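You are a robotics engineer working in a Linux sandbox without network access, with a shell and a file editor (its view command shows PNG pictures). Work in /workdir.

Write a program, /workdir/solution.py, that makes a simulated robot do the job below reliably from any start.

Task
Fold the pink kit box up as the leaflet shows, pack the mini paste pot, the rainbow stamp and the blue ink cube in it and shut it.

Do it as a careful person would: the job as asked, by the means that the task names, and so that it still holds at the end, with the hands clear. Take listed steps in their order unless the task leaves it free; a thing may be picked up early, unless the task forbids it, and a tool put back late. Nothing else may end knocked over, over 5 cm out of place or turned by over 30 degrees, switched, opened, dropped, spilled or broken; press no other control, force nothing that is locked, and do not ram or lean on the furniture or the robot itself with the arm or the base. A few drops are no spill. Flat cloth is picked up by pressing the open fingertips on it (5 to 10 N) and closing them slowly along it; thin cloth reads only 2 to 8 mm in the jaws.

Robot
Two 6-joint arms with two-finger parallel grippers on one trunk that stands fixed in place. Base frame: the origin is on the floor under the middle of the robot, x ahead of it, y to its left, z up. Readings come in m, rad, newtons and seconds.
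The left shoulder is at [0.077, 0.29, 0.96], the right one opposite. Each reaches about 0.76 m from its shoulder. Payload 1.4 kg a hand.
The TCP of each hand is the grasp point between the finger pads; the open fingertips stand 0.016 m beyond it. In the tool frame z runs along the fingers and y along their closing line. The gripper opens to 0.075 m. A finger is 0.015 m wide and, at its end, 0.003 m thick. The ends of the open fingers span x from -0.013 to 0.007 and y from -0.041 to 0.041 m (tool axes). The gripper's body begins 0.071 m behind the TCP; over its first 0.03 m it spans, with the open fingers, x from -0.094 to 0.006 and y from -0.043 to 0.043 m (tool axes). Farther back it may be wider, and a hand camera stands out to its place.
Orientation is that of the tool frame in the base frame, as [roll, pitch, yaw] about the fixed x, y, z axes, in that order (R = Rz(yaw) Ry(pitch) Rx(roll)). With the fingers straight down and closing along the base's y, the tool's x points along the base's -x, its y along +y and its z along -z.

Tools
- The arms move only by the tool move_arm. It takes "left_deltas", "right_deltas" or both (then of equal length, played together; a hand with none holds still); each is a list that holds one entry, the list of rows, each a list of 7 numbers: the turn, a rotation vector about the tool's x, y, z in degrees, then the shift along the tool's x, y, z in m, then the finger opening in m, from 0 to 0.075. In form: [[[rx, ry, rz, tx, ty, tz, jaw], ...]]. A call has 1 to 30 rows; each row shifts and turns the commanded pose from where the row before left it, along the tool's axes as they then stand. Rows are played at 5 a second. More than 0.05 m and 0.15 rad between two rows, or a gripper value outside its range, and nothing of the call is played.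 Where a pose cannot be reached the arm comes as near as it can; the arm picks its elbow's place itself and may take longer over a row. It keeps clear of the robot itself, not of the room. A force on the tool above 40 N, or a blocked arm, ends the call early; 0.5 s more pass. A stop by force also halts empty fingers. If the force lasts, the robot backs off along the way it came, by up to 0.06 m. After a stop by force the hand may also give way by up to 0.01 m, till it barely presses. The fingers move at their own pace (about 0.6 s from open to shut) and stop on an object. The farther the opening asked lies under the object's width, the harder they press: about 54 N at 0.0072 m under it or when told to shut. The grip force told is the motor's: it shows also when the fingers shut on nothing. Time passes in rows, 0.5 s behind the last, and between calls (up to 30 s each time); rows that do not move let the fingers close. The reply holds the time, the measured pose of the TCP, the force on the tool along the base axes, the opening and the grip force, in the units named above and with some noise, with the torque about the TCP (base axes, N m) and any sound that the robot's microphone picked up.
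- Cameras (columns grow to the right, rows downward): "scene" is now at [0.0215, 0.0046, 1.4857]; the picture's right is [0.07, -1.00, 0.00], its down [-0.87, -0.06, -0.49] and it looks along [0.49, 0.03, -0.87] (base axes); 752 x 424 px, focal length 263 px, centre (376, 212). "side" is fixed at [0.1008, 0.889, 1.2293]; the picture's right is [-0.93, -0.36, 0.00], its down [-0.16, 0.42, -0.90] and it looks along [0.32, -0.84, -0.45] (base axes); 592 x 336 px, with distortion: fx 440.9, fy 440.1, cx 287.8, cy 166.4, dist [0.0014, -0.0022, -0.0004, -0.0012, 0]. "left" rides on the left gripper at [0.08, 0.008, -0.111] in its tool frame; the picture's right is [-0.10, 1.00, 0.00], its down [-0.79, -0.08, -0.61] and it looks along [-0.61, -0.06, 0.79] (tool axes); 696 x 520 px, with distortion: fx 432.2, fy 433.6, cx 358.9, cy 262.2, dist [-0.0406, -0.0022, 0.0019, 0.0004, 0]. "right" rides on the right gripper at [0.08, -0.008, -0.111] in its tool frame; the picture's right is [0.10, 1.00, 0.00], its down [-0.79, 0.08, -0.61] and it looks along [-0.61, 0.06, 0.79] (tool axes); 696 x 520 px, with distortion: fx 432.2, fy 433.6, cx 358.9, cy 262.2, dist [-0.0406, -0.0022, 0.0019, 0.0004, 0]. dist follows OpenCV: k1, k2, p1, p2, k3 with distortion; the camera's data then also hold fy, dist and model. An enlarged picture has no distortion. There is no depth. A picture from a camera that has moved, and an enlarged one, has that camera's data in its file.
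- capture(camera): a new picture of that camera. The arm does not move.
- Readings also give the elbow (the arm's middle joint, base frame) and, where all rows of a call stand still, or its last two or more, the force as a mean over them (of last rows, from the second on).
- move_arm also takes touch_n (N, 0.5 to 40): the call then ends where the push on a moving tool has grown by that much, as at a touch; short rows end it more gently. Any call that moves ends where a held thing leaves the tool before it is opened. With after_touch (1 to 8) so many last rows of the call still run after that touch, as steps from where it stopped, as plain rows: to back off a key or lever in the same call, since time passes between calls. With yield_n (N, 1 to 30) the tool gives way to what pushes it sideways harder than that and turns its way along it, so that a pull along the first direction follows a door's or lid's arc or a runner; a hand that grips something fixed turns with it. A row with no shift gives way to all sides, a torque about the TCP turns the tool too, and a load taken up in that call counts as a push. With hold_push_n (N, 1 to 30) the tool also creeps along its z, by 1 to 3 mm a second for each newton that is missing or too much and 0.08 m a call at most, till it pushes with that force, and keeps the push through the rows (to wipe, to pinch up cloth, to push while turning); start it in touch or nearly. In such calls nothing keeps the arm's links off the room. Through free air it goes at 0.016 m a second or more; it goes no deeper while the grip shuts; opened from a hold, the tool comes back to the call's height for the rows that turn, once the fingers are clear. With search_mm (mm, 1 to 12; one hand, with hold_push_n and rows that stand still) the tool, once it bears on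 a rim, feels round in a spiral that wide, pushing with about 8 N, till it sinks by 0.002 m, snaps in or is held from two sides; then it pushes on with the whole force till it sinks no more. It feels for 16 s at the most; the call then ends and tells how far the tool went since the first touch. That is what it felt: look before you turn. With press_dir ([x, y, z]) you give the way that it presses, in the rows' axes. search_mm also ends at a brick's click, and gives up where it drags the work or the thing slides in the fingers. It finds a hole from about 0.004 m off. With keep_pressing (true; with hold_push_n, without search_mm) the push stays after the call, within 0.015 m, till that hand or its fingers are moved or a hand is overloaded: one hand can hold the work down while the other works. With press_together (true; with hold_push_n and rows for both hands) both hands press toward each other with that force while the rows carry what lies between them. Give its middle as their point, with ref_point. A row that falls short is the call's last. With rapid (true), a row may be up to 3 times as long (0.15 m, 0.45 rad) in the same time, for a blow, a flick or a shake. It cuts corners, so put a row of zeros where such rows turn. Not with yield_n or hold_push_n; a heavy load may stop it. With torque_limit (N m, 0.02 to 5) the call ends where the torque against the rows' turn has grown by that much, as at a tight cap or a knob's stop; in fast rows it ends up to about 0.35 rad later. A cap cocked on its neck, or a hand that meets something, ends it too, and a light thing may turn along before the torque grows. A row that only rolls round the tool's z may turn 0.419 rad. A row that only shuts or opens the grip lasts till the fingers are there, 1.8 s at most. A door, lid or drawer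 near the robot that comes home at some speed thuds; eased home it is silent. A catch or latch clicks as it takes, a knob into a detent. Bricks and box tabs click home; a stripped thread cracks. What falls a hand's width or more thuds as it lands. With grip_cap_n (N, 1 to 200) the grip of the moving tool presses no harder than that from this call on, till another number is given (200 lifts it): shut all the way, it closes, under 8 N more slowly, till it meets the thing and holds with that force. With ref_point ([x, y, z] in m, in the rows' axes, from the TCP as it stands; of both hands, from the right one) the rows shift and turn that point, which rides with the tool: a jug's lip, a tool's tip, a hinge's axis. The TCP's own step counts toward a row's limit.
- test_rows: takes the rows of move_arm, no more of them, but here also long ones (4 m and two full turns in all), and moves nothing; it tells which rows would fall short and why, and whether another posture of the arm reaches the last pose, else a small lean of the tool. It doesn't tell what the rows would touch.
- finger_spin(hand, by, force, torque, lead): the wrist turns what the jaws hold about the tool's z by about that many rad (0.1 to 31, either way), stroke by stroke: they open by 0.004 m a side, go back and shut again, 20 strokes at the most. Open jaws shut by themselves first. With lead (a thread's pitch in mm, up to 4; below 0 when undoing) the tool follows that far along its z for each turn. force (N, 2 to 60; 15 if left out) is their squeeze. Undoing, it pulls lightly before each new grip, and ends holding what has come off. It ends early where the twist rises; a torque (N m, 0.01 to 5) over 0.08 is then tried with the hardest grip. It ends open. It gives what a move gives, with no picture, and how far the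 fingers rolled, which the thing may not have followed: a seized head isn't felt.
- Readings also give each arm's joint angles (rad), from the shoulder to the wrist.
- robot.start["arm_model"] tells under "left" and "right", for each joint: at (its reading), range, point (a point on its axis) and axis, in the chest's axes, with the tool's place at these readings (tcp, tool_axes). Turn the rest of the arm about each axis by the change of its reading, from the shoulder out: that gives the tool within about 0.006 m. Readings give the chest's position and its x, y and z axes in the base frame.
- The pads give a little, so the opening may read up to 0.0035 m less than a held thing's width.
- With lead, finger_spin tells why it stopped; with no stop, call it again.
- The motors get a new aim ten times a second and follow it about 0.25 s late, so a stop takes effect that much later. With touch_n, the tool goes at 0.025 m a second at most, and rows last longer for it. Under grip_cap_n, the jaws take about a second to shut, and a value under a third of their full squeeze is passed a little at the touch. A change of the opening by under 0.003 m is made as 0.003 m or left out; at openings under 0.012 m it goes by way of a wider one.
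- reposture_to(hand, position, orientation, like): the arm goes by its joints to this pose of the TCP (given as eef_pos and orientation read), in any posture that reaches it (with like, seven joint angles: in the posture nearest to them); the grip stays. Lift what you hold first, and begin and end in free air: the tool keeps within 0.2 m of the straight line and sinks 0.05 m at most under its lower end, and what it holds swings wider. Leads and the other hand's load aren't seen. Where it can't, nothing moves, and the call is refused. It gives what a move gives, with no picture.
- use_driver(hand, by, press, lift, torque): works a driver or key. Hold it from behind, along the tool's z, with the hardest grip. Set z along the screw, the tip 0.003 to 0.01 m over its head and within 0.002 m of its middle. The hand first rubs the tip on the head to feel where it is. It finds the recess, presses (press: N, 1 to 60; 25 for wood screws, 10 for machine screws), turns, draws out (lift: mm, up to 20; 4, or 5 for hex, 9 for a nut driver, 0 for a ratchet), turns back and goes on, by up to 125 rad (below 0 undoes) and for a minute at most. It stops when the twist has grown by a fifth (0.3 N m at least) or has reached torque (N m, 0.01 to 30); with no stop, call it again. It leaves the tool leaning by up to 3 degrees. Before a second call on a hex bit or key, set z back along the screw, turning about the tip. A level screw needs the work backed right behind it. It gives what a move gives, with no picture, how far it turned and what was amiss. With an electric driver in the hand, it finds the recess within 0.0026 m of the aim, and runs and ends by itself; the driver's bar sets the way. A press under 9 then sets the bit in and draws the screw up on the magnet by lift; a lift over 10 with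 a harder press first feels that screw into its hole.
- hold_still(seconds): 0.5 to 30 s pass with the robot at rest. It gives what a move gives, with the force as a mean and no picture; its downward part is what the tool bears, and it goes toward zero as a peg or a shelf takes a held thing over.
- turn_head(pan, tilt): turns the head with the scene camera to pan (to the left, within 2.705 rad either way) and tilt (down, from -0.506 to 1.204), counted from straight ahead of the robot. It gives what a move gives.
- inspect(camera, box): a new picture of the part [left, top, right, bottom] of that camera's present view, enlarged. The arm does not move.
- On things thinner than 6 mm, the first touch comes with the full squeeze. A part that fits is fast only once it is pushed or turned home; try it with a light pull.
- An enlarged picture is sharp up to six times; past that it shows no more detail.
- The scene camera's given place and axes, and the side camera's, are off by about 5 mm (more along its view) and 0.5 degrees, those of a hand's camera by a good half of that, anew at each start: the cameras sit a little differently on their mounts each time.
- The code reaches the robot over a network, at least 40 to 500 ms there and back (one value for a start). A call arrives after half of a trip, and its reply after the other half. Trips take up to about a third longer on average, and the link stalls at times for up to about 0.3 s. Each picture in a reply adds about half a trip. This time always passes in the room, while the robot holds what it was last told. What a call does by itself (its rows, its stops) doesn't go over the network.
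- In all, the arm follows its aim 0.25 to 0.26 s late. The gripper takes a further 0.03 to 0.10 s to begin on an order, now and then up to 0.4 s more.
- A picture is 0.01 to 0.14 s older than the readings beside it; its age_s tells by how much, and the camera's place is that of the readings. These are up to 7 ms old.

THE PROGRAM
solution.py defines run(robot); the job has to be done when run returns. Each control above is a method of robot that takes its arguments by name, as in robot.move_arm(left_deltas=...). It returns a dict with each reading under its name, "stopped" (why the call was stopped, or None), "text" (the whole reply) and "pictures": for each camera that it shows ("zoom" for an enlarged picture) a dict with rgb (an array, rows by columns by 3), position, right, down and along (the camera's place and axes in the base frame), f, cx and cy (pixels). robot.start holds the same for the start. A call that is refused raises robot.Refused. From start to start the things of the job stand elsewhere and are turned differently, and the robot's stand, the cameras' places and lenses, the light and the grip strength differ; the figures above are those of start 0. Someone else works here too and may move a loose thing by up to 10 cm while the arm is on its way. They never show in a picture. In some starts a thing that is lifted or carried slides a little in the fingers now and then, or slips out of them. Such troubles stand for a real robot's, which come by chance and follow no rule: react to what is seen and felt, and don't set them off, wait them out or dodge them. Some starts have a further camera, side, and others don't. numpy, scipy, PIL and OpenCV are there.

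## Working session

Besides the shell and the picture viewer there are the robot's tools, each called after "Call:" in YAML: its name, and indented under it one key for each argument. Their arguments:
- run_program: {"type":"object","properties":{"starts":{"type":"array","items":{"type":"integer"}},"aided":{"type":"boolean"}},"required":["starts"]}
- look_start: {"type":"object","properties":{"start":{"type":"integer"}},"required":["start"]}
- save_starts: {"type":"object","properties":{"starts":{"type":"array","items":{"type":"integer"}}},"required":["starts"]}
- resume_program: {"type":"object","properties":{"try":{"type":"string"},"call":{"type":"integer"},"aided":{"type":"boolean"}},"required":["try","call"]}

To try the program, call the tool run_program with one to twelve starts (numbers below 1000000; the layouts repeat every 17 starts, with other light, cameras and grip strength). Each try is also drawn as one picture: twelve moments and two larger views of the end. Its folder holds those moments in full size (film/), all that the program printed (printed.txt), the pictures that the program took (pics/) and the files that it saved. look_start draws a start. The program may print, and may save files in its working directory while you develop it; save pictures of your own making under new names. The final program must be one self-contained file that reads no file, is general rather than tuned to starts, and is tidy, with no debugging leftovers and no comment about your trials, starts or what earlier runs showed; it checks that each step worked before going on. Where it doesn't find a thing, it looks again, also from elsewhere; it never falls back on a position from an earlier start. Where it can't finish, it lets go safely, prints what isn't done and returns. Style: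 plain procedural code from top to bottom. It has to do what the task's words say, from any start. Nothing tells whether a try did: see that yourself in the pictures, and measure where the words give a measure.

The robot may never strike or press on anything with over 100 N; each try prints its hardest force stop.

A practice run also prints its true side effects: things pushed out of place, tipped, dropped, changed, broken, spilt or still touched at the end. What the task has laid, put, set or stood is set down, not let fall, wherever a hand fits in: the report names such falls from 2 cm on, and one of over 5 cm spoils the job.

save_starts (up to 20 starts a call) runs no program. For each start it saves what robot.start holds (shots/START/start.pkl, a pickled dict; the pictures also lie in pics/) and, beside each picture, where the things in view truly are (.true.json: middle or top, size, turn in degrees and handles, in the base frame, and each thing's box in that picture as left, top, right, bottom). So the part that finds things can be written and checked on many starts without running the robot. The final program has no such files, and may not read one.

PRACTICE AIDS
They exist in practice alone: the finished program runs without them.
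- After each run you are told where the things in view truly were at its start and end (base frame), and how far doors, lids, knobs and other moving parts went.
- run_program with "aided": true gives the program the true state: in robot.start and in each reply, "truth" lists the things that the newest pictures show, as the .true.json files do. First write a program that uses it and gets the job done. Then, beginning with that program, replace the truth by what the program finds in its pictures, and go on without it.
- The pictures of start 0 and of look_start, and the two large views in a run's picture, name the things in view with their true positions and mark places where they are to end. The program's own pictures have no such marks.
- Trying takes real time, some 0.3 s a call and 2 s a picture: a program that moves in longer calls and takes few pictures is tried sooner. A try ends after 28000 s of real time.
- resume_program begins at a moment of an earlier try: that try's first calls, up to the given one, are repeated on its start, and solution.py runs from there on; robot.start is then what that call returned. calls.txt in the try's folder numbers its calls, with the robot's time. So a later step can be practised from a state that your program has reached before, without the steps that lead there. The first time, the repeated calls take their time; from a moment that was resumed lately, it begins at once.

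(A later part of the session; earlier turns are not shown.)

```bash
cd /workdir && cat dev/geo.py dev/see.py
```

```text
# ---- the box: panels in the flat blank's frame (x across, y toward the lid) ------
CARD = 0.0015
SIDES = ['right side', 'left side']
FRONT = ['front wall', 'wall top', 'inner wall', 'left front ear', 'right front ear']
def both(half):
    return half + [(-x, y) for x, y in half[::-1]]
PANELS = {'floor': (None, (0, 0), (0, 1), both([(.081, -.0845), (.081, .0845)])),
          'front wall': ('floor', (0, -.0845), (0, -1), both([(.082, -.1366), (.082, -.0845)])),
          'wall top': ('front wall', (0, -.1366), (0, -1), both([(.079, -.1413), (.079, -.1366)])),
          'inner wall': ('wall top', (0, -.1413), (0, -1), both([(.076, -.1918), (.0788, -.1413)])),
          'back wall': ('floor', (0, .0845), (0, 1), both([(.082, .0845), (.082, .1369)])),
          'lid': ('back wall', (0, .1369), (0, 1), both([(.0775, .1369), (.0775, .299)])),
          'flap': ('lid', (0, .299), (0, 1), both([(.073, .299), (.0615, .3422)]))}
for s, w in ((-1, 'left '), (1, 'right ')):
    for name, parent, at, out, shape in (
            ('side', 'floor', (.081, 0), (s, 0), [(.081, -.0826), (.1332, -.0826), (.1332, .0826), (.081, .0826)]),
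            ('front ear', w + 'side', (.1075, -.0822), (0, -1), [(.0832, -.1418), (.1215, -.1418), (.1318, -.1218), (.1318, -.0822), (.0832, -.0822)]),
            ('back ear', w + 'side', (.1075, .0822), (0, 1), [(.0832, .0822), (.1318, .0822), (.1318, .119), (.1215, .139), (.0832, .139)]),
            ('lid wing', 'lid', (.0775, .218), (s, 0), [(.0775, .141), (.087, .1432), (.0955, .149), (.1045, .161), (.1222, .19), (.1222, .2758), (.0775, .2932)])):
        PANELS[w + name] = (parent, (s * at[0], at[1]), out, [(s * x, y) for x, y in shape][::s])
def fold(name, deg):
    """The turn of a panel about its crease, in its parent's flat frame."""
    at = np.r_[PANELS[name][1], CARD / 2]
    return poses(turns(np.cross(np.r_[PANELS[name][2], 0], Z), deg), at, at)
def frames(B, ang):
    F = {'floor': B}
    for name, panel in list(PANELS.items())[1:]:
        F[name] = F[panel[0]] @ fold(name, ang[name])
    return F
def crease(name):
    """A point on a panel's crease, the way out from it and the way along it, in the flat frame."""
    out = np.r_[PANELS[name][2], 0]
    return np.r_[PANELS[name][1], CARD / 2], out, np.cross(out, Z)
def state(B=None, ang={}):
    """The box's pose and angles, with some changes."""
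    return (S['B'] if B is None else B), {**S['ang'], **ang}
def panel_path(name, states):
    return np.array([frames(B, ang)[name] for B, ang in states])
def panel(name):
    return S['things'][name] if name in SIZES else frames(S['B'], S['ang'])[name]
def level(M, at=(0, 0, 0)):
    """A pose turned upright about its own point `at`."""
    return poses(turns(Z, np.degrees(np.arctan2(M[1, 0], M[0, 0]))), tf(M, at), at)
def lying():
    """The box's pose once it is set straight down on the board."""
    return moved(level(S['B']), (S['board'] - S['B'])[2, 3] * Z)
def lifted():
    return (np.array(apart(S['B'], lying())) > [0.002, 2]).any()
def samples(shape):
    c = np.array(shape); pts = [a + (b - a) * t for a, b in zip(c, np.roll(c, 1, 0)) for t in np.arange(0, 1, 0.009 / np.linalg.norm(b - a))]
    pts += [(x, y) for x in np.arange(c[:, 0].min() + 0.01, c[:, 0].max(), 0.013) for y in np.arange(c[:, 1].min() + 0.01, c[:, 1].max(), 0.013)
            if cv2.pointPolygonTest(np.float32(c), (x, y), True) > 0.004]
    return np.c_[pts, np.full(len(pts), CARD / 2)]
DOTS = {name: samples(panel[3]) for name, panel in PANELS.items()}
POT, STAMP, CUBE = 'mini paste pot', 'rainbow stamp', 'blue ink cube'
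SIZES = {POT: (0.04, 0.04, 0.028), STAMP: (0.045, 0.035, 0.022), CUBE: (0.035, 0.035, 0.02)}
def rim(name):
    """The outline of a thing's foot."""
    return (turns(Z, np.arange(0, 360, 22.5)) @ X)[:, :2] * 0.02 if name == POT else np.array(both([(0.5, -0.5), (0.5, 0.5)])) * SIZES[name][:2]
DOTS.update({name: np.vstack([samples(rim(name)) + z * size[2] * Z for z in (0.4, 1)]) for name, size in SIZES.items()})
BOARD = np.array([0.16, 0.4])
def on_board(P):
    """How far the points lie inside the board's rim."""
    return (BOARD - np.abs(tf(inv(S['board']), P)[..., :2])).min(-1)
def cloud(skip=(), B=None, ang={}):
    """Points on the box (with some angles changed, some panels left out) and on the loose things."""
    F = {**frames(S['B'] if B is None else B, {**S['ang'], **ang}), **S['things']}
    return np.vstack([tf(F[n], DOTS[n]) for n in F if n not in skip] + [[0, 0, 0]])
# ---- clearance ---------------------------------------------------------------------
def hand_distance(P, jaw):
    """Distance (never too great) from points in the tool's frame to the gripper."""
    x, y, z = P[..., 0], np.abs(P[..., 1]), P[..., 2]; v = y - jaw / 2
    back = np.minimum(-0.729 * (x + 0.004) + 0.684 * (z - 0.016), -0.353 * (x + 0.05) + 0.936 * (z + 0.033))
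    wide = np.linalg.norm(np.maximum(0, [x - 0.006, np.maximum(z - 0.016, -0.071 - z), np.maximum(-v, 0.94 * (v - np.interp(z, [-0.057, -0.013, 0.016], [0.022, 0.006, 0.003])))]), axis=0)
    finger = np.maximum(wide, np.maximum(back, -0.095 - x))
    plate = np.linalg.norm(np.maximum(0, [np.abs(x + 0.044) - 0.05, y - 0.045, np.abs(z + 0.079) - 0.009]), axis=0)
    motor = np.linalg.norm([x + 0.044, y, np.maximum(0, np.abs(z + 0.145) - 0.04)], axis=0) - 0.031
    camera = np.linalg.norm([np.maximum(0, np.abs(x - 0.03) - 0.06), y, z + 0.122], axis=0) - np.interp(x, [0.05, 0.08], [0.016, 0.024])
    return np.minimum(np.minimum(finger, plate), np.minimum(motor, camera))
def hand_gap(G, jaw, P):
    return hand_distance((P - G[..., None, :3, 3]) @ G[..., :3, :3], jaw).min(-1)
HAND = np.vstack([np.linspace(a, b, 5) for s in (1, -1) for a, b in (([0.003, 0, 0.013, 0.004], [0.003, s * 0.022, -0.06, 0.004]), ([-0.003, 0, 0.013, 0.004], [-0.09, s * 0.022, -0.06, 0.004]),
                                                                     ([-0.085, s * 0.034, -0.08, 0.01], [-0.003, s * 0.034, -0.08, 0.01]))] +
                 [np.linspace([-0.044, 0, -0.1, 0.029], [-0.044, 0, -0.19, 0.029], 5), [[0.0895, 0, -0.122, 0.018], [0.05, 0, -0.122, 0.012], [0.015, 0, -0.122, 0.014]]])
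SPREAD = np.outer(np.repeat([0.5, 0, -0.5, 0], [10, 5, 10, 13]), [0, 1, 0, 0])
TIPS = [0, 5, 15, 20]
def arm_balls(h, G, jaw):
    """Balls (x, y, z, radius) that cover a hand, then its arm."""
    b = HAND + SPREAD * np.asarray(jaw)[..., None, None]; centres = arm_angles(S['arm'][h], G)[1]; out = [np.concatenate([b[..., :3] @ np.swapaxes(G[..., :3, :3], -1, -2) + G[..., None, :3, 3], np.broadcast_to(HAND[:, 3:], G.shape[:-2] + (len(HAND), 1))], -1)]
    for i, n, r in ((0, 3, 0.055), (1, 6, 0.042), (2, 1, 0.04), (3, 2, 0.038), (4, 1, 0.036)):
        c = centres[..., i, None, :] + (centres[..., i + 1, None, :] - centres[..., i, None, :]) * (np.arange(1, n + 1) / n)[:, None]
        out.append(np.concatenate([c, np.full(c.shape[:-1] + (1,), r)], -1))
    return np.concatenate(out, -2)
def swept(h, G, jaw):
    return arm_balls(h, G, jaw).reshape(-1, 4)
def beam_gap(b):
    return np.linalg.norm(np.maximum(0, [b[..., 0] - 0.15, b[..., 2] - 0.85, 0.798 - b[..., 2]]), axis=0) - b[..., 3]
def may_push(h, G, force):
    """Whether the robot will take the commands that make a hand push so from the poses G."""
    a = S['arm'][h]; q = postures(h, G); M, P, A = chain(a, q); sent = as_read(a, q + np.cross(A, tf(M, TIP)[..., None, :] - P) @ force / STIFF, 1)
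    return beam_gap(arm_balls(h, fk(a, sent), 0.02)).min(-1) > 0.018
def room_gap(h, G, b, shy=0):
    """Clearance of an arm's balls from the robot's beam (truly, and as the robot reckons), the table and what stands round the board."""
    r = b[..., 3]; u, v, z = np.moveaxis(tf(inv(S['board']), b[..., :3]), -1, 0)
    off = ((fk(S['arm'][h], as_read(S['arm'][h], postures(h, G), 1)) - G) @ [0, 0, -0.07, 1])[..., None, :]
    beam = np.minimum(beam_gap(b) - 0.004, beam_gap(b + off) - 0.015 - shy)
    leaflet = np.maximum(np.maximum(0.2 + 0.35 * z - u, z - 0.27), np.maximum(v - 0.32, -0.38 - v)) - r
    tins = np.maximum(np.maximum(0.42 - np.abs(v), z - 0.04), 0.02 - u) - r
    table = np.where(np.isin(np.arange(r.shape[-1]), TIPS), 1, z - r + 0.004)
    return np.minimum.reduce([beam, leaflet, tins, table, v + 0.6 - r]).min(-1)
def rival_of(h):
    return swept(other(h), aim(other(h)), S['arm'][other(h)]['jaw'])
def gaps(G, balls, jaw, near, rival):
    """Clearance of each pose of a motion from the points `near` (one set, or one for each pose) and from the other arm."""
    sets = near if isinstance(near, list) else [near] * len(G); out = []
    for g, b, P, jaw in zip(G, balls, sets, np.broadcast_to(jaw, len(G))):
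        close = P[np.linalg.norm(P - tf(g, [-0.02, 0, -0.08]), axis=1) < 0.17]
        out.append((min(hand_gap(g, jaw, close) if len(close) else 1, (cdist(b[-10:, :3], P[::3]) - b[-10:, 3:]).min()),
                    (cdist(b[:, :3], rival[:, :3]) - b[:, 3:] - rival[:, 3]).min() if len(rival) else 1))
    return np.array(out)
def best(h, G, jaw, cost=0, near=None, need=0.004, rival=None, tries=150):
    """Index and score of the best of the motions G (candidates by poses); the score is infinite if none will do."""
    q = postures(h, G); free = margin(S['arm'][h], q, 'safe').min(1); score = cost + 6 * np.maximum(0, 0.35 - free)
    ok = np.flatnonzero((free > 0.07) & (np.abs(np.diff(q, axis=1)).max((1, 2), initial=0) < 2) & np.isfinite(score))
    ok = ok[np.argsort(score[ok])[:1500]]; balls = arm_balls(h, G[ok], jaw); fixed = room_gap(h, G[ok], balls).min(1)
    score = score[ok] + 40 * np.maximum(0, 0.015 - fixed) + np.where(fixed < 0.003, np.inf, 0)
    near = cloud() if near is None else near; found = (0, np.inf)
    if rival is None: rival = rival_of(h)
    for n, i in enumerate(np.argsort(score)):
        if score[i] >= found[1] or (n > tries and found[1] < np.inf): break
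        clear, away = gaps(G[ok[i]], balls[i], jaw, near, rival).min(0)
        total = score[i] + 100 * max(0, need + 0.008 - clear) + 40 * max(0, 0.05 - away)
        if clear >= need and away > 0.022 and total < found[1]: found = (ok[i], total)
    return found
def choose(what, h, G, *args, **kw):
    i, score = best(h, G, *args, **kw)
    if score == np.inf: raise Trouble('the %s hand finds no way to %s' % (h, what))
    note(what, h, '%.2f' % score)
    return i
def stances(most, step=12):
    """Rotations of a tool that leans up to `most` degrees from straight down, any way round; and their lean."""
    a, b, roll = grid(np.arange(-5, 6) * step, np.arange(-5, 6) * step, np.arange(0, 360, 30)); lean = np.hypot(a, b); k = lean <= most
    return Rv(np.radians(np.c_[a, b, 0 * a][k])) @ turns(Z, roll[k]) @ DOWN, lean[k]
# ---- seeing the box ---------------------------------------------------------------------
HINGES = list(PANELS)[1:]
STEP = 7
def border(name):
    """Points along a panel's free edges and its own crease, and the way out from each."""
    c = np.array(PANELS[name][3]); P, out = [], []
    for a, b in zip(c, np.roll(c, 1, 0)):
        t = np.arange(0.003, np.linalg.norm(b - a) - 0.002, 0.005); d = unit(b - a); n = np.array([d[1], -d[0]])
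        P += list(a + t[:, None] * d); out += [n * np.sign(n @ (a - c.mean(0)))] * len(t)
    children = [np.float32(panel[3]) for panel in PANELS.values() if panel[0] == name]
    k = [all(cv2.pointPolygonTest(child, tuple(p), True) < -0.001 for child in children) for p in P]; P, out = np.array(P)[k], np.array(out)[k]
    P[:, 1] -= 0.002 * (P[:, 1] < -0.191) * (np.abs(np.abs(P[:, 0]) - 0.0452) < 0.017)
    return np.c_[P, np.full(len(P), CARD / 2)], np.c_[out, np.zeros(len(P))]
BORDERS = {name: border(name) for name in HINGES}
CORNERS = {name: np.array([(*c, CARD / 2) for c in panel[3]]) for name, panel in PANELS.items()}
def pixels(v, P):
    return P[..., :2] / np.maximum(P[..., 2:], 0.02) * v['f'] + v['centre']
def sample(image, uv):
    """A picture's values at many places; zero outside it."""
    n = uv[..., 0].size; flat = np.zeros((n // 1024 * 1024 + 1024, 2), np.float32); flat[:n] = uv.reshape(-1, 2)
    return cv2.remap(image, flat.reshape(-1, 1024, 2), None, cv2.INTER_LINEAR).reshape(len(flat), -1)[:n].reshape(uv.shape[:-1] + image.shape[2:])
def robot_hides(M, rays):
    """Which rays of the camera at M may meet a hand, an arm or the beam."""
    rays = rays @ M[:3, :3].T; hands = [(inv(here(h)), gap(h)) for h in H]
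    balls = np.vstack([swept(h, here(h), 0)[-13:] for h in H]); t = np.full(len(rays), 0.04); hit = np.zeros(len(rays), bool); live = np.arange(len(rays))
    for _ in range(24):
        P = M[:3, 3] + t[live, None] * rays[live]; beam = np.linalg.norm(np.maximum(0, [P[:, 0] - 0.15, P[:, 2] - 0.85, 0.8 - P[:, 2]]), axis=0)
        d = np.minimum.reduce([hand_distance(tf(G, P), jaw) for G, jaw in hands] + [(cdist(P, balls[:, :3]) - balls[:, 3]).min(1) - 0.004, beam - 0.008])
        met = d < 0.001 + 0.005 * t[live]; hit[live[met]] = True; t[live] += d; live = live[~met & (P[:, 2] > 0.72)]
    return hit
def prepare(camera, picture, M):
    """A picture without distortion, taken from the pose M, with maps of what is pink, of its edges, and of what may be hidden."""
    f = picture['f']; K = np.array([[f, 0, picture['cx']], [0, picture.get('fy', f), picture['cy']], [0, 0, 1.]]); plain = K.copy(); plain[1, 1] = f
    rgb = cv2.undistort(picture['rgb'], K, np.array(picture.get('dist', [0.] * 5)), None, plain).astype(np.float32) * S['balance'][camera]
    rgb = cv2.GaussianBlur(rgb, (0, 0), 0.8); r, g, b = np.moveaxis(rgb, -1, 0); tint = (r + b) / 2 - g
    pink = ((tint > 0.085 * g + 4) & (r > b + 2) & (b > g) & (r > 62)).astype(np.uint8); inner = cv2.erode(cv2.morphologyEx(pink, cv2.MORPH_CLOSE, np.ones((7, 7))), np.ones((5, 5)))
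    slope = lambda image: [cv2.Sobel(image, cv2.CV_32F, *d) / 8 for d in ((1, 0), (0, 1))]
    height, width = g.shape; u, w = np.meshgrid(np.arange(STEP // 2, width, STEP), np.arange(STEP // 2, height, STEP))
    rays = unit(np.stack([u - K[0, 2], w - K[1, 2], f + 0 * u], -1).reshape(-1, 3)); hidden = robot_hides(M, rays)
    shown = lambda: cv2.erode(cv2.resize(1 - np.float32(hidden.reshape(u.shape)), None, None, STEP, STEP, cv2.INTER_NEAREST), np.ones((7, 7)), borderValue=0); clear = shown()
    for name, thing in S['things'].items(): hidden |= np.linalg.norm(np.cross(rays, tf(inv(M) @ thing, [0, 0, 0.012])), axis=1) < 0.031
    down = rays @ M[:3, :3].T; reach = (M[2, 3] - S['board'][2, 3]) / np.maximum(1e-3, -down[:, 2]); ground = tf(inv(S['board']), M[:3, 3] + reach[:, None] * down)
    seen = pink[w, u].ravel() > 0; near = cv2.dilate(pink, np.ones((5, 5))); area = (np.minimum(reach, np.linalg.norm(M[:3, 3] - S['B'][:3, 3]) + 0.05) * 1000 * STEP / f) ** 2
    return dict(M=M, f=f, centre=K[:2, 2], rgb=rgb, camera=camera, clear=clear, free=shown(), rays=np.float32(rays), pink=pink,
                bare=g[w, u].ravel()[~seen & ~hidden & (np.abs(ground[:, :2]) < BOARD).all(1)],
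                worth=np.float32(area * np.where(seen, (ground[:, 0] < 0.19) & (np.abs(ground[:, 1]) < 0.42), -0.7 * ~hidden)),
                slopes=np.dstack([s * near / 6 for s in slope(tint)] + [s * inner / 0.04 for s in slope(np.log(g + 10))]))
def first_hit(F, P):
    """How many times as far as the points P the first panel lies on their rays; the panels' poses F and the points are in the camera's frame."""
    out = np.float32(99); P = np.float32(np.swapaxes(P, -1, -2))
    for name, M in F.items():
        V = tf(M, CORNERS[name]); sides = np.cross(V, np.roll(V, 1, -2)); sides *= np.sign(dot(sides, V.mean(-2, keepdims=True)))
        d = np.float32(np.concatenate([sides, (M[..., :3, 2] / (dot(M[..., :3, 2], V[..., 0, :]) + 1e-9))[..., None, :]], -2)) @ P
        out = np.where(d[..., :-1, :].min(-2) > 0, np.minimum(out, 1 / np.maximum(1e-6, d[..., -1, :])), out)
    return out
def edges(v, F, names, offsets):
    """For the borders of these panels: where they show, the way across, whether they stand free and in sight, and how much of an edge lies at each offset."""
    shape = np.broadcast_shapes(*[F[n].shape for n in names]); M = np.stack([np.broadcast_to(F[n], shape) for n in names], -3)
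    M = M[..., np.repeat(range(len(names)), [len(BORDERS[n][0]) for n in names]), :3, :]; P, out = (np.vstack([BORDERS[n][i] for n in names]) for i in (0, 1))
    P, out, up = np.einsum('...ij,...j', M[..., :3], P) + M[..., 3], np.einsum('...ij,...j', M[..., :3], out), M[..., 2]
    across = unit(np.cross(np.cross(out, up), P)); across *= np.sign(dot(across, out)); n = unit(across[..., :2])
    uv = pixels(v, P + across * np.abs(dot(across, up)) * CARD / 2); beyond = first_hit(F, P + 0.0025 * across)
    shown = ((beyond - 1) * P[..., 2] > 0.008) & (sample(v['free'], uv) > 0.5) & (P[..., 2] > 0.05)
    g = sample(v['slopes'], uv[..., None, :] + n[..., None, :] * offsets[:, None]); g = g[..., 0::2] * n[..., None, :1] + g[..., 1::2] * n[..., None, 1:]
    return uv, n, shown, np.where(beyond[..., None] > 9, -g[..., 0], np.abs(g[..., 1])), beyond > 9
def agreement(views, B, ang, names=()):
    """How well states of the box explain the pictures, in square millimetres: by what is pink, and by the edges of the named panels."""
    total = 0; offsets = np.arange(-4.5, 5, 1.5)
    for v in views:
        F = frames(inv(v['M']) @ B, ang); total = total + (first_hit(F, v['rays']) < 9) @ v['worth']
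        if names:
            _, _, shown, strength, _ = edges(v, F, names, offsets)
            total = total + 20 * (shown * ((np.minimum(1, strength) * np.exp(-offsets ** 2 / 40)).max(-1) - 0.4)).sum(-1)
    return total
def slide_to_fit(views, B, ang, most):
    """The place on the table where the box covers the pink best."""
    x, y, yaw = grid(*[[0, -1, 1]] * 3)
    for step in 0.002 * 2 ** np.arange(int(np.log2(most / 0.002)), -1, -1):
        for _ in range(8):
            C = poses(turns(Z, 300 * step * yaw) @ B[:3, :3], B[:3, 3] + step * np.c_[x, y, 0 * x]); i = (agreement(views, C, ang) - 15 * (x * x + y * y + yaw * yaw)).argmax(); B = C[i]
            if i == 0: break
    return B
def below(name):
    return [name] + [n for child, panel in PANELS.items() if panel[0] == name for n in below(child)]
GROUPS = [(['back wall', 'lid'], 10), (['left side'], 4), (['right side'], 4), (['front wall', 'wall top', 'inner wall'], 18)] + [([n], 4) for n in HINGES if 'ear' in n or 'wing' in n or n == 'flap']
def scan_hinges(views, B, ang, expected, spread):
    """Try each hinge that has been bent over its whole range; an angle far from the expected one needs good evidence."""
    ang = dict(ang)
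    for group, step in GROUPS:
        most = 100 if len(group) > 1 else 125; loose = max(spread[n] for n in group)
        if loose == 0 or loose < 5 and max(ang[n] for n in group) < 6: continue
        for axes in (lambda n: np.arange(0, most + 9, step), lambda n: ang[n] + np.arange(-2, 3) * step / 3)[:len(group)]:
            C = {n: np.r_[ang[n], expected[n], c] for n, c in zip(group, grid(*map(axes, group)))}
            doubt = sum(np.minimum(0.4 * (C[n] - expected[n]) ** 2, 120 + 2 * np.abs(C[n] - expected[n])) for n in group) * (1 if loose > 5 else 4)
            i = (agreement(views, B, {**ang, **C}, below(group[0])) - doubt).argmax(); ang.update({n: C[n][i] for n in group})
    return ang
def fit_edges(views, B, ang, expected, spread, reaches):
    """Fit the box's pose and angles, and each camera's pose, to the edges found within `reaches` pixels of where they should be.
    expected: pose and angles; spread: how far the pose, the angles and each camera may be off. The cameras' poses are changed in the views."""
    n = 6 + len(HINGES); D = inv(expected[0]) @ B; spread = np.maximum(1e-7, spread); home = [v['M'] for v in views]
    x = np.r_[rv(D), D[:3, 3], np.radians([ang[k] - expected[1][k] for k in HINGES]), np.zeros(6 * len(views))]
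    unpack = lambda x: (expected[0] @ nudge(x), {**ang, **{k: expected[1][k] + np.degrees(x[..., 6 + j]) for j, k in enumerate(HINGES)}})
    for reach in reaches:
        offsets = np.arange(-reach - 1, reach + 1.1, 0.5); J, off, found = [], [], []
        for i, v in enumerate(views):
            own = np.r_[0:n, n + 6 * i:n + 6 * i + 6]; xs = x[own] + np.vstack([np.zeros(n + 6), 1e-5 * np.eye(n + 6)]); C, a = unpack(xs)
            F = frames(inv(home[i] @ nudge(xs[:, n:])) @ C, a); _, across, shown, g, outer = edges(v, {k: M[0] for k, M in F.items()}, HINGES, offsets)
            uv = pixels(v, np.concatenate([tf(F[k], BORDERS[k][0]) for k in HINGES], 1))
            peak = (g[:, 2:-2] >= g[:, 1:-3]) & (g[:, 2:-2] >= g[:, 3:-1]); j = (peak * g[:, 2:-2] * np.exp(-(offsets[2:-2] / reach) ** 2)).argmax(1)
            top = np.take_along_axis(g, j[:, None] + np.arange(5), 1); k = shown & (top[:, 2] > 0.45) & peak.any(1); w = np.maximum(1e-6, top - 0.5 * top[:, 2:3])
            rows = np.zeros((k.sum(), len(x))); rows[:, own] = ((uv[1:] - uv[0]) * across).sum(-1).T[k] / 1e-5
            J.append(rows); off.append((offsets[j + 2] + w @ np.arange(-1, 1.1, 0.5) / w.sum(1))[k]); found.append((k, shown, (np.minimum(1, top[:, 2]) ** 2 * np.where(outer, 1, 0.3))[k]))
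        J, off, sure = np.vstack(J), np.concatenate(off), np.concatenate([f[2] for f in found]); d = 0 * x; scale = max(0.6, reach / 4)
        for _ in range(6):
            w = sure / (1 + ((off - J @ d) / scale) ** 2) ** 2 / scale ** 2; A = J.T @ (J * w[:, None]) + np.diag(spread ** -2)
            d = np.linalg.solve(A, J.T @ (w * off) - x / spread ** 2)
        x = x + d
    for i, v in enumerate(views): v['M'] = home[i] @ nudge(x[n + 6 * i:]); v['matched'] = found[i][0].sum(); v['dbg'] = found[i]
    B, ang = unpack(x)
    return B, {k: float(a) for k, a in ang.items()}, inv(A), off - J @ d
def camera_pose(picture):
    return poses(Rv(rv(np.array([picture['right'], picture['down'], picture['along']]).T)), np.array(picture['position']))
def white_balance(rgb):
    """Gains that make the table and the walls grey."""
    p = rgb.reshape(-1, 3).astype(np.float32); p = p[(p.min(1) > 110) & (p.max(1) < 250) & (np.ptp(p, axis=1) < 0.17 * p[:, 1])]
    return np.median(p[:, 1:2] / p, 0) if len(p) > 100 else np.ones(3, np.float32)
def eye(h):
    return here(h) @ S['arm'][h]['mount'] @ nudge(S['arm'][h]['error'][12:])
def hand_view(h):
    return prepare(h, call('capture', camera=h)['pictures'][h], eye(h))
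def scene_view(P):
    """An enlarged picture of the part of the scene that holds the points P."""
    p = S['scene']; size = np.array(p['rgb'].shape[1::-1]); uv = pixels(dict(f=p['f'], centre=[p['cx'], p['cy']]), tf(inv(camera_pose(p)), P))
    low, high = uv.min(0) - 12, uv.max(0) + 12; half = np.clip(((high - low) / size).max(), 1 / 6, 1) * size / 2; middle = np.clip((low + high) / 2, half, size - half)
    p = call('inspect', camera='scene', box=[int(v) for v in (*(middle - half), *(middle + half))])['pictures']['zoom']
    return prepare('scene', p, S['scene fix'] @ camera_pose(p))
def fit_box(views):
    """Measure the box's pose and the angles of its hinges; those that have been worked on since they were last seen may be anywhere."""
    B, ang = S['B'], S['ang']; homes = [v['M'] for v in views]; cameras = np.concatenate([np.repeat([0.005, 0.0012] if v['camera'] in H else [0.0005, 0.0004], 3) for v in views])
    spread = {n: 0 if S['locked'] and n in FRONT + SIDES else 8 if S['seen'].get(n) != ang[n] else 2 * (ang[n] != 0) for n in HINGES}; spread['wall top'] = min(3, spread['wall top'])
    handled = S['held'] or any(a['push'].any() for a in S['arm'].values())
    if handled and lifted(): pose = [0.04, 0.04, 0.05, 0.006, 0.006, 0.004]
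    else: pose = [0, 0, 0.05, 0.006, 0.006, 0]; B = lying()
    if not handled:
        B = slide_to_fit(views, B, ang, 0.016)
        if explained(views, B, ang) < 0.75: B = search_box(views, B, 0.12, 40)
    for reaches in ((8, 4), (4, 2)):
        ang = scan_hinges(views, B, ang, S['ang'], spread)
        for v, M in zip(views, homes): v['M'] = M
        B, new, cov, _ = fit_edges(views, B, ang, (B, ang), np.r_[pose, np.radians(list(spread.values())), cameras], reaches)
        sure = dict(zip(HINGES, np.degrees(np.sqrt(np.diag(cov)[6:])))); ang.update({n: new[n] for n in HINGES if spread[n] and sure[n] < 4})
    S['B'], S['ang'], S['seen'] = B, ang, {n: ang[n] for n in HINGES if sure[n] < 2.5}
def unsure(*names):
    """Note that these hinges may have been moved."""
    for name in names: S['seen'].pop(name, None)
```

```bash
cd /workdir && cat dev/cal.py dev/things.py dev/act.py
```

```text
# ---- calibration ---------------------------------------------------------------------------
FLAT = dict.fromkeys(PANELS, 0.)
def fit_camera(v, turn, shift, reaches):
    """Fit a camera's pose to the flat blank; gives the weights of that pose, or nothing if the blank is not well seen."""
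    _, _, cov, off = fit_edges([v], S['B'], FLAT, (S['B'], FLAT), np.r_[np.zeros(6 + len(HINGES)), [turn] * 3, [shift] * 3], reaches)
    if (np.abs(off) < 0.5).sum() < max(50, 0.7 * len(off)): return None
    return np.linalg.cholesky(inv(0.1 * cov[-6:, -6:] + np.diag(np.repeat([0.002, 0.0006], 3) ** 2))).T
def fit_arms(seen, first):
    """Find the arms' errors, and the scene camera's (first guess: `first`), from the poses in which the hand cameras saw the blank."""
    spread = np.r_[np.tile(np.r_[np.radians([0.6, 0.6, 0.6, 4, 2.5, 3, 0.4, 1, 0.4]), [0.025] * 3, [0.005] * 3, [0.003] * 3], 2), 0.008, 0.008, 0.008, 0.01]
    middle = S['B'][:3, 3]; place = lambda x: poses(Rv(x[36] * Z), middle + x[37:], middle) @ first
    def misfit(z):
        x = z * spread; out = [z]
        for error, (h, a) in zip((x[:18], x[18:36]), S['arm'].items()):
            G = poses(DOWN, np.array([0.35, a['point'][0, 1], 0.87])); q = postures(h, G)
            out.append((fk(a, q + misread(a, q, error)) - G)[:3, 3] / 0.003)
            if not seen[h]: continue
            read, give, M, W = map(np.array, zip(*seen[h]))
            E = inv(place(x) @ M) @ fk(a, read + misread(a, read, error) + give) @ a['mount'] @ nudge(error[12:])
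            out.append(np.einsum('nij,nj->ni', W, np.c_[rv(E), E[:, :3, 3]]).ravel())
        return np.concatenate(out)
    fit = least_squares(misfit, np.zeros(40), loss='soft_l1', f_scale=2, max_nfev=25); x = fit.x * spread; D = place(x) @ inv(S['scene fix'])
    for name in ('B', 'board', 'scene fix'): S[name] = D @ S[name]
    for name, thing in S['things'].items(): S['things'][name] = D @ thing
    for error, a in zip((x[:18], x[18:36]), S['arm'].values()): a['error'] = error
    take(S['r'])
    for a in S['arm'].values(): a['aim'] = a['q']
    return np.abs(fit.fun[40:]).mean()
# ---- seeing the board and the loose things ----------------------------------------------------
def read_map(v, image, P):
    """A map's values at points of the room."""
    return sample(image, pixels(v, tf(inv(v['M']), P)))
def log_colours(v):
    """The picture's logarithm, and whether it shows the robot (0), the box (0.7) or something else (1)."""
    pink = cv2.dilate(v['pink'], np.ones((3, 3))); clear = cv2.copyMakeBorder(v['clear'], 0, STEP, 0, STEP, 0)[:pink.shape[0], :pink.shape[1]]
    return np.dstack([np.log(v['rgb'] + 8), clear * (1 - 0.3 * pink)])
def find_board(views):
    """Fit the board's outline to where dark meets light; gives the share of the outline that was seen so."""
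    u, v = np.arange(-0.15, 0.151, 0.01), np.arange(-0.39, 0.391, 0.01)
    P = np.vstack([np.c_[u, 0 * u + BOARD[1], 0 * u], np.c_[0 * v + BOARD[0], v, 0 * v]]); out = np.repeat([Y, X], [len(u), len(v)], 0); P, out = np.vstack([P, -P]), np.vstack([out, -out])
    maps = [np.ascontiguousarray(log_colours(v)[..., 1::2]) for v in views]
    for step, n in (0.009, 9), (0.004, 3), (0.002, 2), (0.001, 2), (0.0004, 2):
        x, y, yaw = grid(*[np.arange(-n, n + 1) * step] * 3); C = S['board'] @ poses(turns(Z, 180 * yaw), np.c_[x, y, 0 * x]); score = 0; width = max(0.0012, step)
        for view, image in zip(views, maps):
            foot = P - 0.008 * Z * (dot(tf(inv(S['board']), view['M'][:3, 3]) - P, out) > 0)
            inside, outside = (read_map(view, image, tf(C, foot + s * width * out)) for s in (-1, 1))
            score = score + np.clip(np.exp(outside[..., 0] - inside[..., 0]) - 1, -0.3, 1.5) * (np.minimum(inside[..., 1], outside[..., 1]) > 0.99)
        i = score.sum(1).argmax(); S['board'] = C[i]
    return (score[i] > 0.3).mean()
def resting(u, v, yaw):
    """Poses of a thing at these places of the board: on it, tipped over its rim, or beside it."""
    P = np.c_[u, v, 0 * u]; over = np.abs(P) - np.r_[BOARD, 1]; d = np.maximum(0, over.max(1, keepdims=True))
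    tilt = (d > 0) * (d < 0.022) * np.arcsin(0.008 / (d + 0.022)); drop = np.where(d < 0.022, d * np.sin(tilt), 0.008)
    return S['board'] @ poses(Rv(np.cross(Z, np.sign(P) * (over == d)) * tilt) @ turns(Z, yaw), P - drop * Z)
def thing_maps(v):
    """For each pixel: its log colours, whether it counts, and whether it is dark, wooden, blue or white."""
    r, g, b = np.moveaxis(v['rgb'] + 8, -1, 0); level = np.median(v['bare']) + 8 if len(v['bare']) > 30 else 70; grey = np.abs(r - b) < 0.2 * g
    return log_colours(v), np.float32(np.dstack([grey & (g < 1.7 * level), (r > 1.25 * b) & (g > 1.1 * b) & (g > 1.3 * level), b > 1.4 * r, grey & (g > 1.6 * level)]))
def likeness(name, C, v, logs, kinds):
    """How well the poses C of a thing agree with a picture, from -1 to 1: by the colours of its top, by its edges, and by the pot's pale body."""
    size = np.array(SIZES[name]); t = np.arange(7.5, 360, 15); out = turns(Z, t) @ X; top = size[2] * Z
    edge = 0.02 * out if name == POT else out / np.abs(out).max(1, keepdims=True) * size / 2
    normal = out if name == POT else np.round(out / 1.414 / np.abs(out).max(1, keepdims=True) - 0.2 * np.sign(out))
    face = np.vstack([0.8 * edge, 0.45 * edge[::3]])[:{STAMP: 24}.get(name)]; kind = {POT: 0, STAMP: 1, CUBE: 2 + (face[:, 0] > 0)}[name]
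    P = tf(C, top + face); counts = read_map(v, logs, P)[..., 3] > 0.99; score = (counts * (2 * read_map(v, kinds, P)[:, range(len(face)), kind] - 1.3)).mean(1) / 1.4
    a, b = (read_map(v, logs, tf(C, top + edge + s * normal)) for s in (-0.002, 0.002)); counts = (a[..., 3] > 0.99) & (b[..., 3] > 0.69)
    rim = (counts * (np.tanh(np.abs(a - b)[..., :3].max(-1) / (0.25 if name == POT else 0.6)) - 0.35)).mean(1) / 1.3
    if name != POT: return score + rim
    sight = unit(v['M'][:3, 3] - C[:, None, :3, 3]); facing = np.maximum(0, (sight @ C[:, :3, :3] * out).sum(-1) - 0.1)
    lid, body, under = (read_map(v, logs, tf(C, edge + z * Z)) for z in (0.021, 0.012, 0.004)); counts = np.minimum(lid[..., 3], body[..., 3]) > 0.99
    band = np.tanh((np.minimum(body, under + 0.3) - lid)[..., 1] / 0.6) - 0.4
    return np.minimum(score, 3 * score - 1) / 4 * (score > 0) + np.minimum(0, score) + 0.6 * rim + 0.9 * (counts * facing * band).sum(1) / (facing.sum(1) + 0.3)
def find_thing(name, views, maps):
    """Look for a thing round where it was, or all over the board if it is missing; says whether it was seen."""
    was = S['things'].get(name); turned = {POT: [0], STAMP: range(0, 180, 30), CUBE: range(0, 360, 30)}[name]; step = 0.003 if name == POT else 0.007
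    x = np.c_[tuple(grid(np.arange(-0.23, 0.23, step), np.arange(-0.45, 0.45, step), turned))]
    if name not in S['missing']: x = x[np.linalg.norm(x[:, :2] - tf(inv(S['board']), was[:3, 3])[:2], axis=1) < 0.125]
    for keep, step in ((20, 0.0015 if name == POT else 0.003), (3, 0.0015), (1, 0.0007), (1, 0)):
        C = resting(*x.T); score = sum(likeness(name, C, view, *m) for view, m in zip(views, maps))
        if was is not None: score += 0.2 * np.exp(-np.sum((C[:, :3, 3] - was[:3, 3]) ** 2, 1) / 0.015 ** 2)
        x = (x[np.argsort(-score)[:keep], None] + np.c_[tuple(grid(*[[0, -step, step]] * 2, [0] if name == POT else np.arange(-3, 4) * 2000 * step))]).reshape(-1, 3)
    S['dbg'] = score.max(), C[score.argmax()]
    if score.max() < 0.45: return False
    C = C[score.argmax()] @ poses(turns(Z, np.arange(0, 360, {POT: 1, STAMP: 180, CUBE: 180}[name])), np.zeros((1, 3)))
    S['things'][name] = C[0 if was is None else (C[:, :3, 0] @ was[:3, 0]).argmax()]; S['missing'].discard(name)
    return True
def search_box(views, B, far, turn):
    """The place, within `far` and `turn` degrees of B, where the box covers the pink best."""
    yaws = np.arange(-turn, turn + 1, 10); x, y = grid(*[np.arange(-far, far + 0.001, 0.02)] * 2); P = cloud(SIZES, np.eye(4))[:-1:5]
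    C = poses(turns(Z, yaws)[:, None] @ B[:3, :3], B[:3, 3] + np.c_[x, y, 0 * x])
    score = sum(read_map(v, log_colours(v)[..., 3] * (2.2 * np.float32(v['pink']) - 0.7), tf(C, P)).sum(-1) for v in views)
    tries = np.array([B] + [slide_to_fit(views, C[i, score[i].argmax()], S['ang'], 0.008) for i in np.argsort(-score.max(1))[:5]])
    return tries[agreement(views, tries, S['ang']).argmax()]
def explained(views, B, ang):
    """The share of the pink in the pictures that the box accounts for."""
    return agreement(views, B, ang) / (1 + sum(np.maximum(0, v['worth']).sum() for v in views))
def look(*hands):
    """Measure the box and the loose things with the scene camera and these hands' cameras; gives the things that were seen."""
    whole = tf(S['board'], np.c_[tuple(grid([-0.2, 0.2], [-0.42, 0.2], [0]))]) if S['missing'] else np.zeros((0, 3))
    views = [scene_view(np.vstack([cloud()[:-1], whole]))] + [hand_view(h) for h in hands]; fit_box(views)
    maps = [thing_maps(v) for v in views]
    for h, (name, _) in list(S['held'].items()):
        if not S['arm'][h]['push'].any(): took(h, name)
    return [name for name in SIZES if find_thing(name, views, maps)]
# ---- moves -----------------------------------------------------------------------------
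REST = {'left': poses(turns(Z, -65) @ turns(Y, -20) @ DOWN, np.array([0.25, 0.44, 0.95])), 'right': poses(turns(Z, 45) @ turns(Y, -28) @ DOWN, np.array([0.31, -0.27, 0.98]))}
BALL = np.array([0.001, 0, 0.0125])  # the middle of the shut fingers' end
def posture(h, G):
    return ik(S['arm'][h], G, postures(h, G))
def clearance(h, Q, jaw, near, rival, shy=0, least=-1):
    """How freely the arm stands at each of the joint angles Q; it stops short once some are under `least`."""
    G = fk(S['arm'][h], Q); balls = arm_balls(h, G, jaw); fixed = np.minimum(room_gap(h, G, balls, shy), balls[:, TIPS, 2].min(1) - S['board'][2, 3] - 0.004)
    if (fixed < least).any(): return fixed
    clear, away = gaps(G, balls, jaw, near, rival).T
    return np.minimum.reduce([fixed + np.maximum(0, fixed - 0.003), clear, away / 2 - 0.007])
def detours(h, q, *around):
    """Free postures near the joint angles q."""
    a = S['arm'][h]; M = fk(a, q); R = M[:3, :3]; home = Y * np.sign(a['point'][0, 1])
    C = [poses(turn, M[:3, 3] + up * Z + aside * home - back * R[:, 2]) for aside, back in ((0, 0), (0, 0.05), (0.12, 0)) for up in (0, 0.05, 0.11, 0.18) for turn in (R, R @ Rv(rv(R.T @ DOWN) / 2))]
    Q = np.vstack([postures(h, np.array(C[2:] + [REST[h]])), q + np.random.default_rng(0).normal(size=(80, 6)) * [0.35, 0.3, 0.3, 0.3, 0.3, 0.4]]); Q = Q[margin(a, Q, 'safe') > 0.07]
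    return list(Q[clearance(h, Q, *around) > 0.015][:30])
def free_way(h, G, *around):
    """Joint angles that lead through free air to the pose G, by way of other postures where something stands between."""
    a = S['arm'][h]
    nodes = [a['aim'], posture(h, G)]; ends = clearance(h, np.array(nodes), *around); known = {}
    def price(i, j):
        if (i, j) not in known:
            Q = joint_path([nodes[i], nodes[j]], 0.04); own = (ends - 0.002 + 0.02 * np.maximum(0, cdist(Q, nodes[:2], 'chebyshev') - 0.2)).min(1); least = np.minimum(0.003, own)
            clear = clearance(h, Q, *around, least); known[i, j] = 200 * max(0, (np.minimum(0.02, own) - clear).max()) if (clear >= least).all() else np.inf
        return known[i, j]
    way, score = [0, 1], price(0, 1)
    if score > 0:
        nodes += detours(h, nodes[0], *around); n = len(nodes); nodes += detours(h, nodes[1], *around); far = cdist(*[np.array(nodes) * [2, 2, 2, 1, 1, 0.5]] * 2, 'chebyshev') + 0.1; score += far[0, 1]
        ways = [[0, i, 1] for i in range(2, len(nodes))] + [[0, i, j, 1] for i in range(2, n) for j in range(n, len(nodes))]
        for w in sorted(ways, key=lambda w: far[w[:-1], w[1:]].sum()):
            total = far[w[:-1], w[1:]].sum()
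            for i, j in [(w[0], w[1]), (w[-2], w[-1]), (w[1], w[2])][:len(w) - 1]:
                if total < score: total += price(i, j)
            if total < score: way, score = w, total
    if score == np.inf: note('ends', ends, len(nodes)); raise Trouble('the %s hand finds no free way' % h)
    return [nodes[i] for i in way[1:]]
def travel(h, G, jaw=None):
    """Swing to the pose G; if the robot finds the way too near its body, take a wider one."""
    a = S['arm'][h]; jaw = a['jaw'] if jaw is None else jaw; around = max(jaw, gap(h) * (jaw == a['jaw'])), cloud(), rival_of(h)
    for shy in (0, 0.012, 0.025):
        way = free_way(h, G, *around, shy)
        if jaw < a['jaw'] - 0.003: grip(h, jaw)
        try: return swing(h, way, jaw)
        except Trouble as trouble:
            if 'body' not in str(trouble) or shy > 0.02: raise
def leave(h):
    """Draw a hand away from the box along the freest straight line."""
    A = aim(h); jaw = S['arm'][h]['jaw']; near = cloud(); a, b, d = grid([-0.8, -0.4, 0, 0.4, 0.8], [-0.8, -0.4, 0, 0.4, 0.8], [0.05, 0.08])
    way = np.c_[a, b, -np.ones(len(a))] @ A[:3, :3].T; way = unit(np.vstack([way, way + Z])) * np.r_[d, d][:, None]
    G = moved(A, way[:, None] * np.array([0.15, 0.3, 0.5, 0.75, 1])[:, None]); clear = hand_gap(G, jaw, near[np.linalg.norm(near - A[:3, 3], axis=1) < 0.25])
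    cost = (np.maximum(0, [0.004, 0.006, 0.01, 0.015, 0.025] - clear) * [600, 400, 200, 100, 100]).sum(1) + np.where(way[:, 2] < 0, np.inf, 0) + 0.3 * np.tile(np.hypot(a, b), 2)
    i, score = best(h, G[:, 2:], jaw, cost, near, -0.01)
    line(**{h: G[i if score < np.inf else (cost + 30 * np.maximum(0, 0.05 - room(h, G).min(1))).argmin(), -1]})
def resting_now(h):
    return np.abs(aim(h) - REST[h]).max() < 0.01
def rest(h):
    if not resting_now(h): travel(h, REST[h], 0.075 * (hand_gap(aim(h), 0.075, cloud()) > 0.01) or None)
def view_poses(h, target, far):
    """Poses from which a hand's camera sees a point past its fingers, and the way that it then looks."""
    R = stances(49)[0]; mount = S['arm'][h]['mount']; way = R @ unit(mount[:3, :3] @ [0, -0.25, 1])
    return poses(R, target - far * way, mount[:3, 3]), way
def view(h, target):
    """Look at a point from aslant with a hand's camera."""
    G, way = view_poses(h, target, 0.3); cost = 10 * np.abs(0.85 + way[:, 2]) + 0.2 * np.abs(postures(h, G) - S['arm'][h]['aim']).max(1)
    travel(h, G[choose('look', h, G[:, None], 0.075, cost, need=0.03)], 0.075)
    return look(h)
def look_again(name, h, most=0.02):
    """Look from close by; gives the shift that a plan for this panel or thing needs."""
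    was = panel(name); seen = look(h); off = np.linalg.norm(tf(panel(name), DOTS[name]) - tf(was, DOTS[name]), axis=1).max()
    if name in SIZES and name not in seen: S['missing'].add(name); raise Trouble('the %s is not to be seen' % name)
    if off > most: raise Trouble('the %s lies %.0f mm from where it was expected' % (name, 1000 * off))
    return panel(name) @ inv(was)
def bear(h, push, way):
    """Add to a hand's push until its fingertip has truly come as far along `way` as it is aimed."""
    for _ in range(4):
        short = -miss(h) @ way
        if abs(short) < 0.001: break
        push = push + way * np.clip(200 * short + 0.5 * np.sign(short), -2, 2); press(h, push)
def press(h, push=(0, 0, 0), rows=2):
    """Push without moving, or stop pushing."""
    line(**{h: [aim(h)] * rows}, push={h: push})
# ---- holding the box down with shut fingers ---------------------------------------------------
def pin_spots(name, backing=None):
    """Poses in which shut fingers stand on a flat panel, and their cost; with `backing`, their shank touches that side's top edge."""
    R, lean = stances(49); at, out, along = crease(name); G = poses(R, at + (CARD / 2 + 0.003) * Z, BALL); steps = np.arange(-2, 3) * 0.025
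    s, r, k = grid(np.arange(-4, 5) * 0.016, [0], range(len(R))) if backing else grid(steps, steps if name == 'floor' else [0.02, 0.028], range(len(R))); k = k.astype(int)
    if backing:
        side = tf(fold(backing, min(86, S['ang'][backing] + 3)), DOTS[backing]); _, out, along = crease(backing)
        for _ in range(9): G = moved(G, hand_gap(G, 0, side)[:, None] * out)
    G = moved(G[k], s[:, None] * along + r[:, None] * out); cost = lean[k] / 40 + 6 * np.hypot(s, r)
    if backing: cost[hand_gap(G, 0, side[(side[:, 2] > 0.048) & (np.abs(side[:, 1]) < 0.072)]) > 0.0015] = np.inf
    return panel(name) @ G, cost
def pin_plan(h, spots, rival, near):
    """Where shut fingers best hold a panel down, clear of the other arm's coming motion."""
    G, cost = spots; away = cdist(tf(G, [-0.03, 0, -0.11]), rival[::3, :3]).min(1)
    cost = cost + 25 * np.maximum(0, 0.17 - away) + np.where((on_board(tf(G, TIP)) > 0.012) & may_push(h, G, -18 * Z), 0, np.inf)
    G = np.stack([moved(G, 0.075 * Z), G], 1); i, score = best(h, G, 0, cost, near, rival=rival)
    return G[i], score
def with_pin(hands, G, jaw, cost, near, states=(), name='floor', backing=None):
    """The best of the motions G that leaves the other hand room to hold a panel: score, hand, index and the other hand's poses."""
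    found = (np.inf, None, 0, None); body = tf(G[:, G.shape[1] // 2], [-0.044, 0, -0.15])[:, 1] - S['B'][1, 3]
    spots = pin_spots(name, backing); around = [cloud([name]), np.vstack([cloud([name, backing], *s) for s in [state(), *states]])]
    for h in hands:
        across = np.maximum(0, 0.15 + body * (1 if h == 'right' else -1)); tried = set()
        for shy in (2, 12, 40):
            i, score = best(h, G, jaw, cost + shy * across, near, 0.002, [], 30); score -= shy * across[i]
            if score >= found[0] or i in tried: continue
            P, more = pin_plan(other(h), spots, swept(h, G[i], jaw), around); tried.add(i)
            if score + more < found[0]: found = (score + more, h, i, P)
    return found
def pin(h, G, force=16):
    line(**{h: moved(G, 0.008 * Z)}, step=0.02); settle(h, 0.002); line(**{h: G}, step=0.004); press(h, -force * Z, 3)
def unpin(h):
    press(h, rows=3); line(**{h: moved(aim(h), 0.075 * Z)}, step=0.02)
# ---- holding the box by a panel -----------------------------------------------------------------
def pinches(name, along, depth, slant):
    """Grips on a panel's faces, in the flat frame: `along` its crease, `depth` from it, fingers at a slant; both ways round."""
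    at, out, axis = crease(name); along, depth, slant, flip = grid(along, depth, slant, [0, 180]); R = turns(Z, slant) @ np.array([axis, Z, -out]).T @ turns(Z, flip)
    return poses(R, at + along[:, None] * axis + depth[:, None] * out), along, slant
def wall_grips(name):
    G, along, slant = pinches(name, np.arange(-0.06, 0.061, 0.015), [0.036], np.arange(-50, 51, 10))
    return moved(G, 0.0023 * Z * (name == 'front wall')), np.abs(slant) / 40 + 8 * np.abs(along)
def hold_motions(name, states, grips):
    """Motions that take a panel as it now is and bring it through the states, and the points that they have to keep clear of."""
    states = [state()] + states; G = panel_path(name, states) @ grips[:, None]
    return np.concatenate([backed(G[:, :1], 0.05), G], 1), [cloud(FRONT if name in FRONT else [name], *s) for s in states[:1] + states]
def can_follow(h, states):
    name, held = S['held'][h]; G, near = hold_motions(name, states, held[None])
    return best(h, G[:, 1:], 0.006, 0, near[1:], 0.001)[1] < 6
def took(h, name):
    """Note how a hand, as it truly stands, holds a panel."""
    a = S['arm'][h]; a.update(aim=a['q'], push=np.zeros(3))
    if gap(h) < 0.0005: S['held'].pop(h, None); raise Trouble('the %s hand holds nothing of the %s' % (h, name))
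    G = inv(panel(name)) @ aim(h); y = Z * np.sign(G[2, 1])
    S['held'][h] = (name, poses(Rv(np.cross(G[:3, 1], y)) @ G[:3, :3], np.r_[G[:2, 3], CARD / 2 + 0.0023 * (name == 'front wall')]))
def grasp(h, name, G, jaw=0.03):
    travel(h, backed(G, 0.045), jaw); G = look_again(name, h) @ G
    line(**{h: backed(G, 0.032)}); settle(h, 0.0015); line(**{h: G}, step=0.007); settle(h, 0.0015); grip(h, 0, 200); took(h, name); rep(h, 'held')
def hold(wall, states, hands=H, y=None):
    """Have a wall in a grip that can bring the box through the states; a grip that will not do is changed."""
    for h in list(S['held']):
        if can_follow(h, states): return h
        let_go(h); rest(h); look(h)
    grips, cost = wall_grips(wall); G, near = hold_motions(wall, states, grips)
    if y is not None: cost = cost + 25 * np.abs(grips[:, 1, 3] - y)
    (i, score), h = min([(best(h, G, 0.012, cost, near, 0.002, []), h) for h in hands], key=lambda plan: plan[0][1]); note('hold', wall, h, score)
    if score == np.inf: raise Trouble('no hand finds a grip on the ' + wall)
    rest(other(h)); grasp(h, wall, G[i, 1])
    return h
def follow(states, push={}):
    """Bring the box through the states with the hands that hold it."""
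    ways = {h: [] for h in S['held']}
    for B, ang in states:
        n = int((max(abs(ang[k] - S['ang'][k]) for k in ang) + apart(B, S['B'])[1]) / 8) + 1
        steps = [(between(S['B'], B, t), {k: S['ang'][k] * (1 - t) + ang[k] * t for k in ang}) for t in np.arange(1, n + 1) / n]
        for h, (name, held) in S['held'].items(): ways[h] += list(panel_path(name, steps) @ held)
        S['B'], S['ang'] = B, dict(ang)
    line(step=0.012, turn=4, push=push, **ways)
    for h in ways:
        if gap(h) < 0.0005: raise Trouble('the %s has slipped out of the %s hand' % (S['held'].pop(h)[0], h))
def let_go(h):
    if len(S['held']) == 1 and lifted(): attempt(follow, [state(lying())])
    S['held'].pop(h, None); press(h); grip(h, 0.024); leave(h)
```

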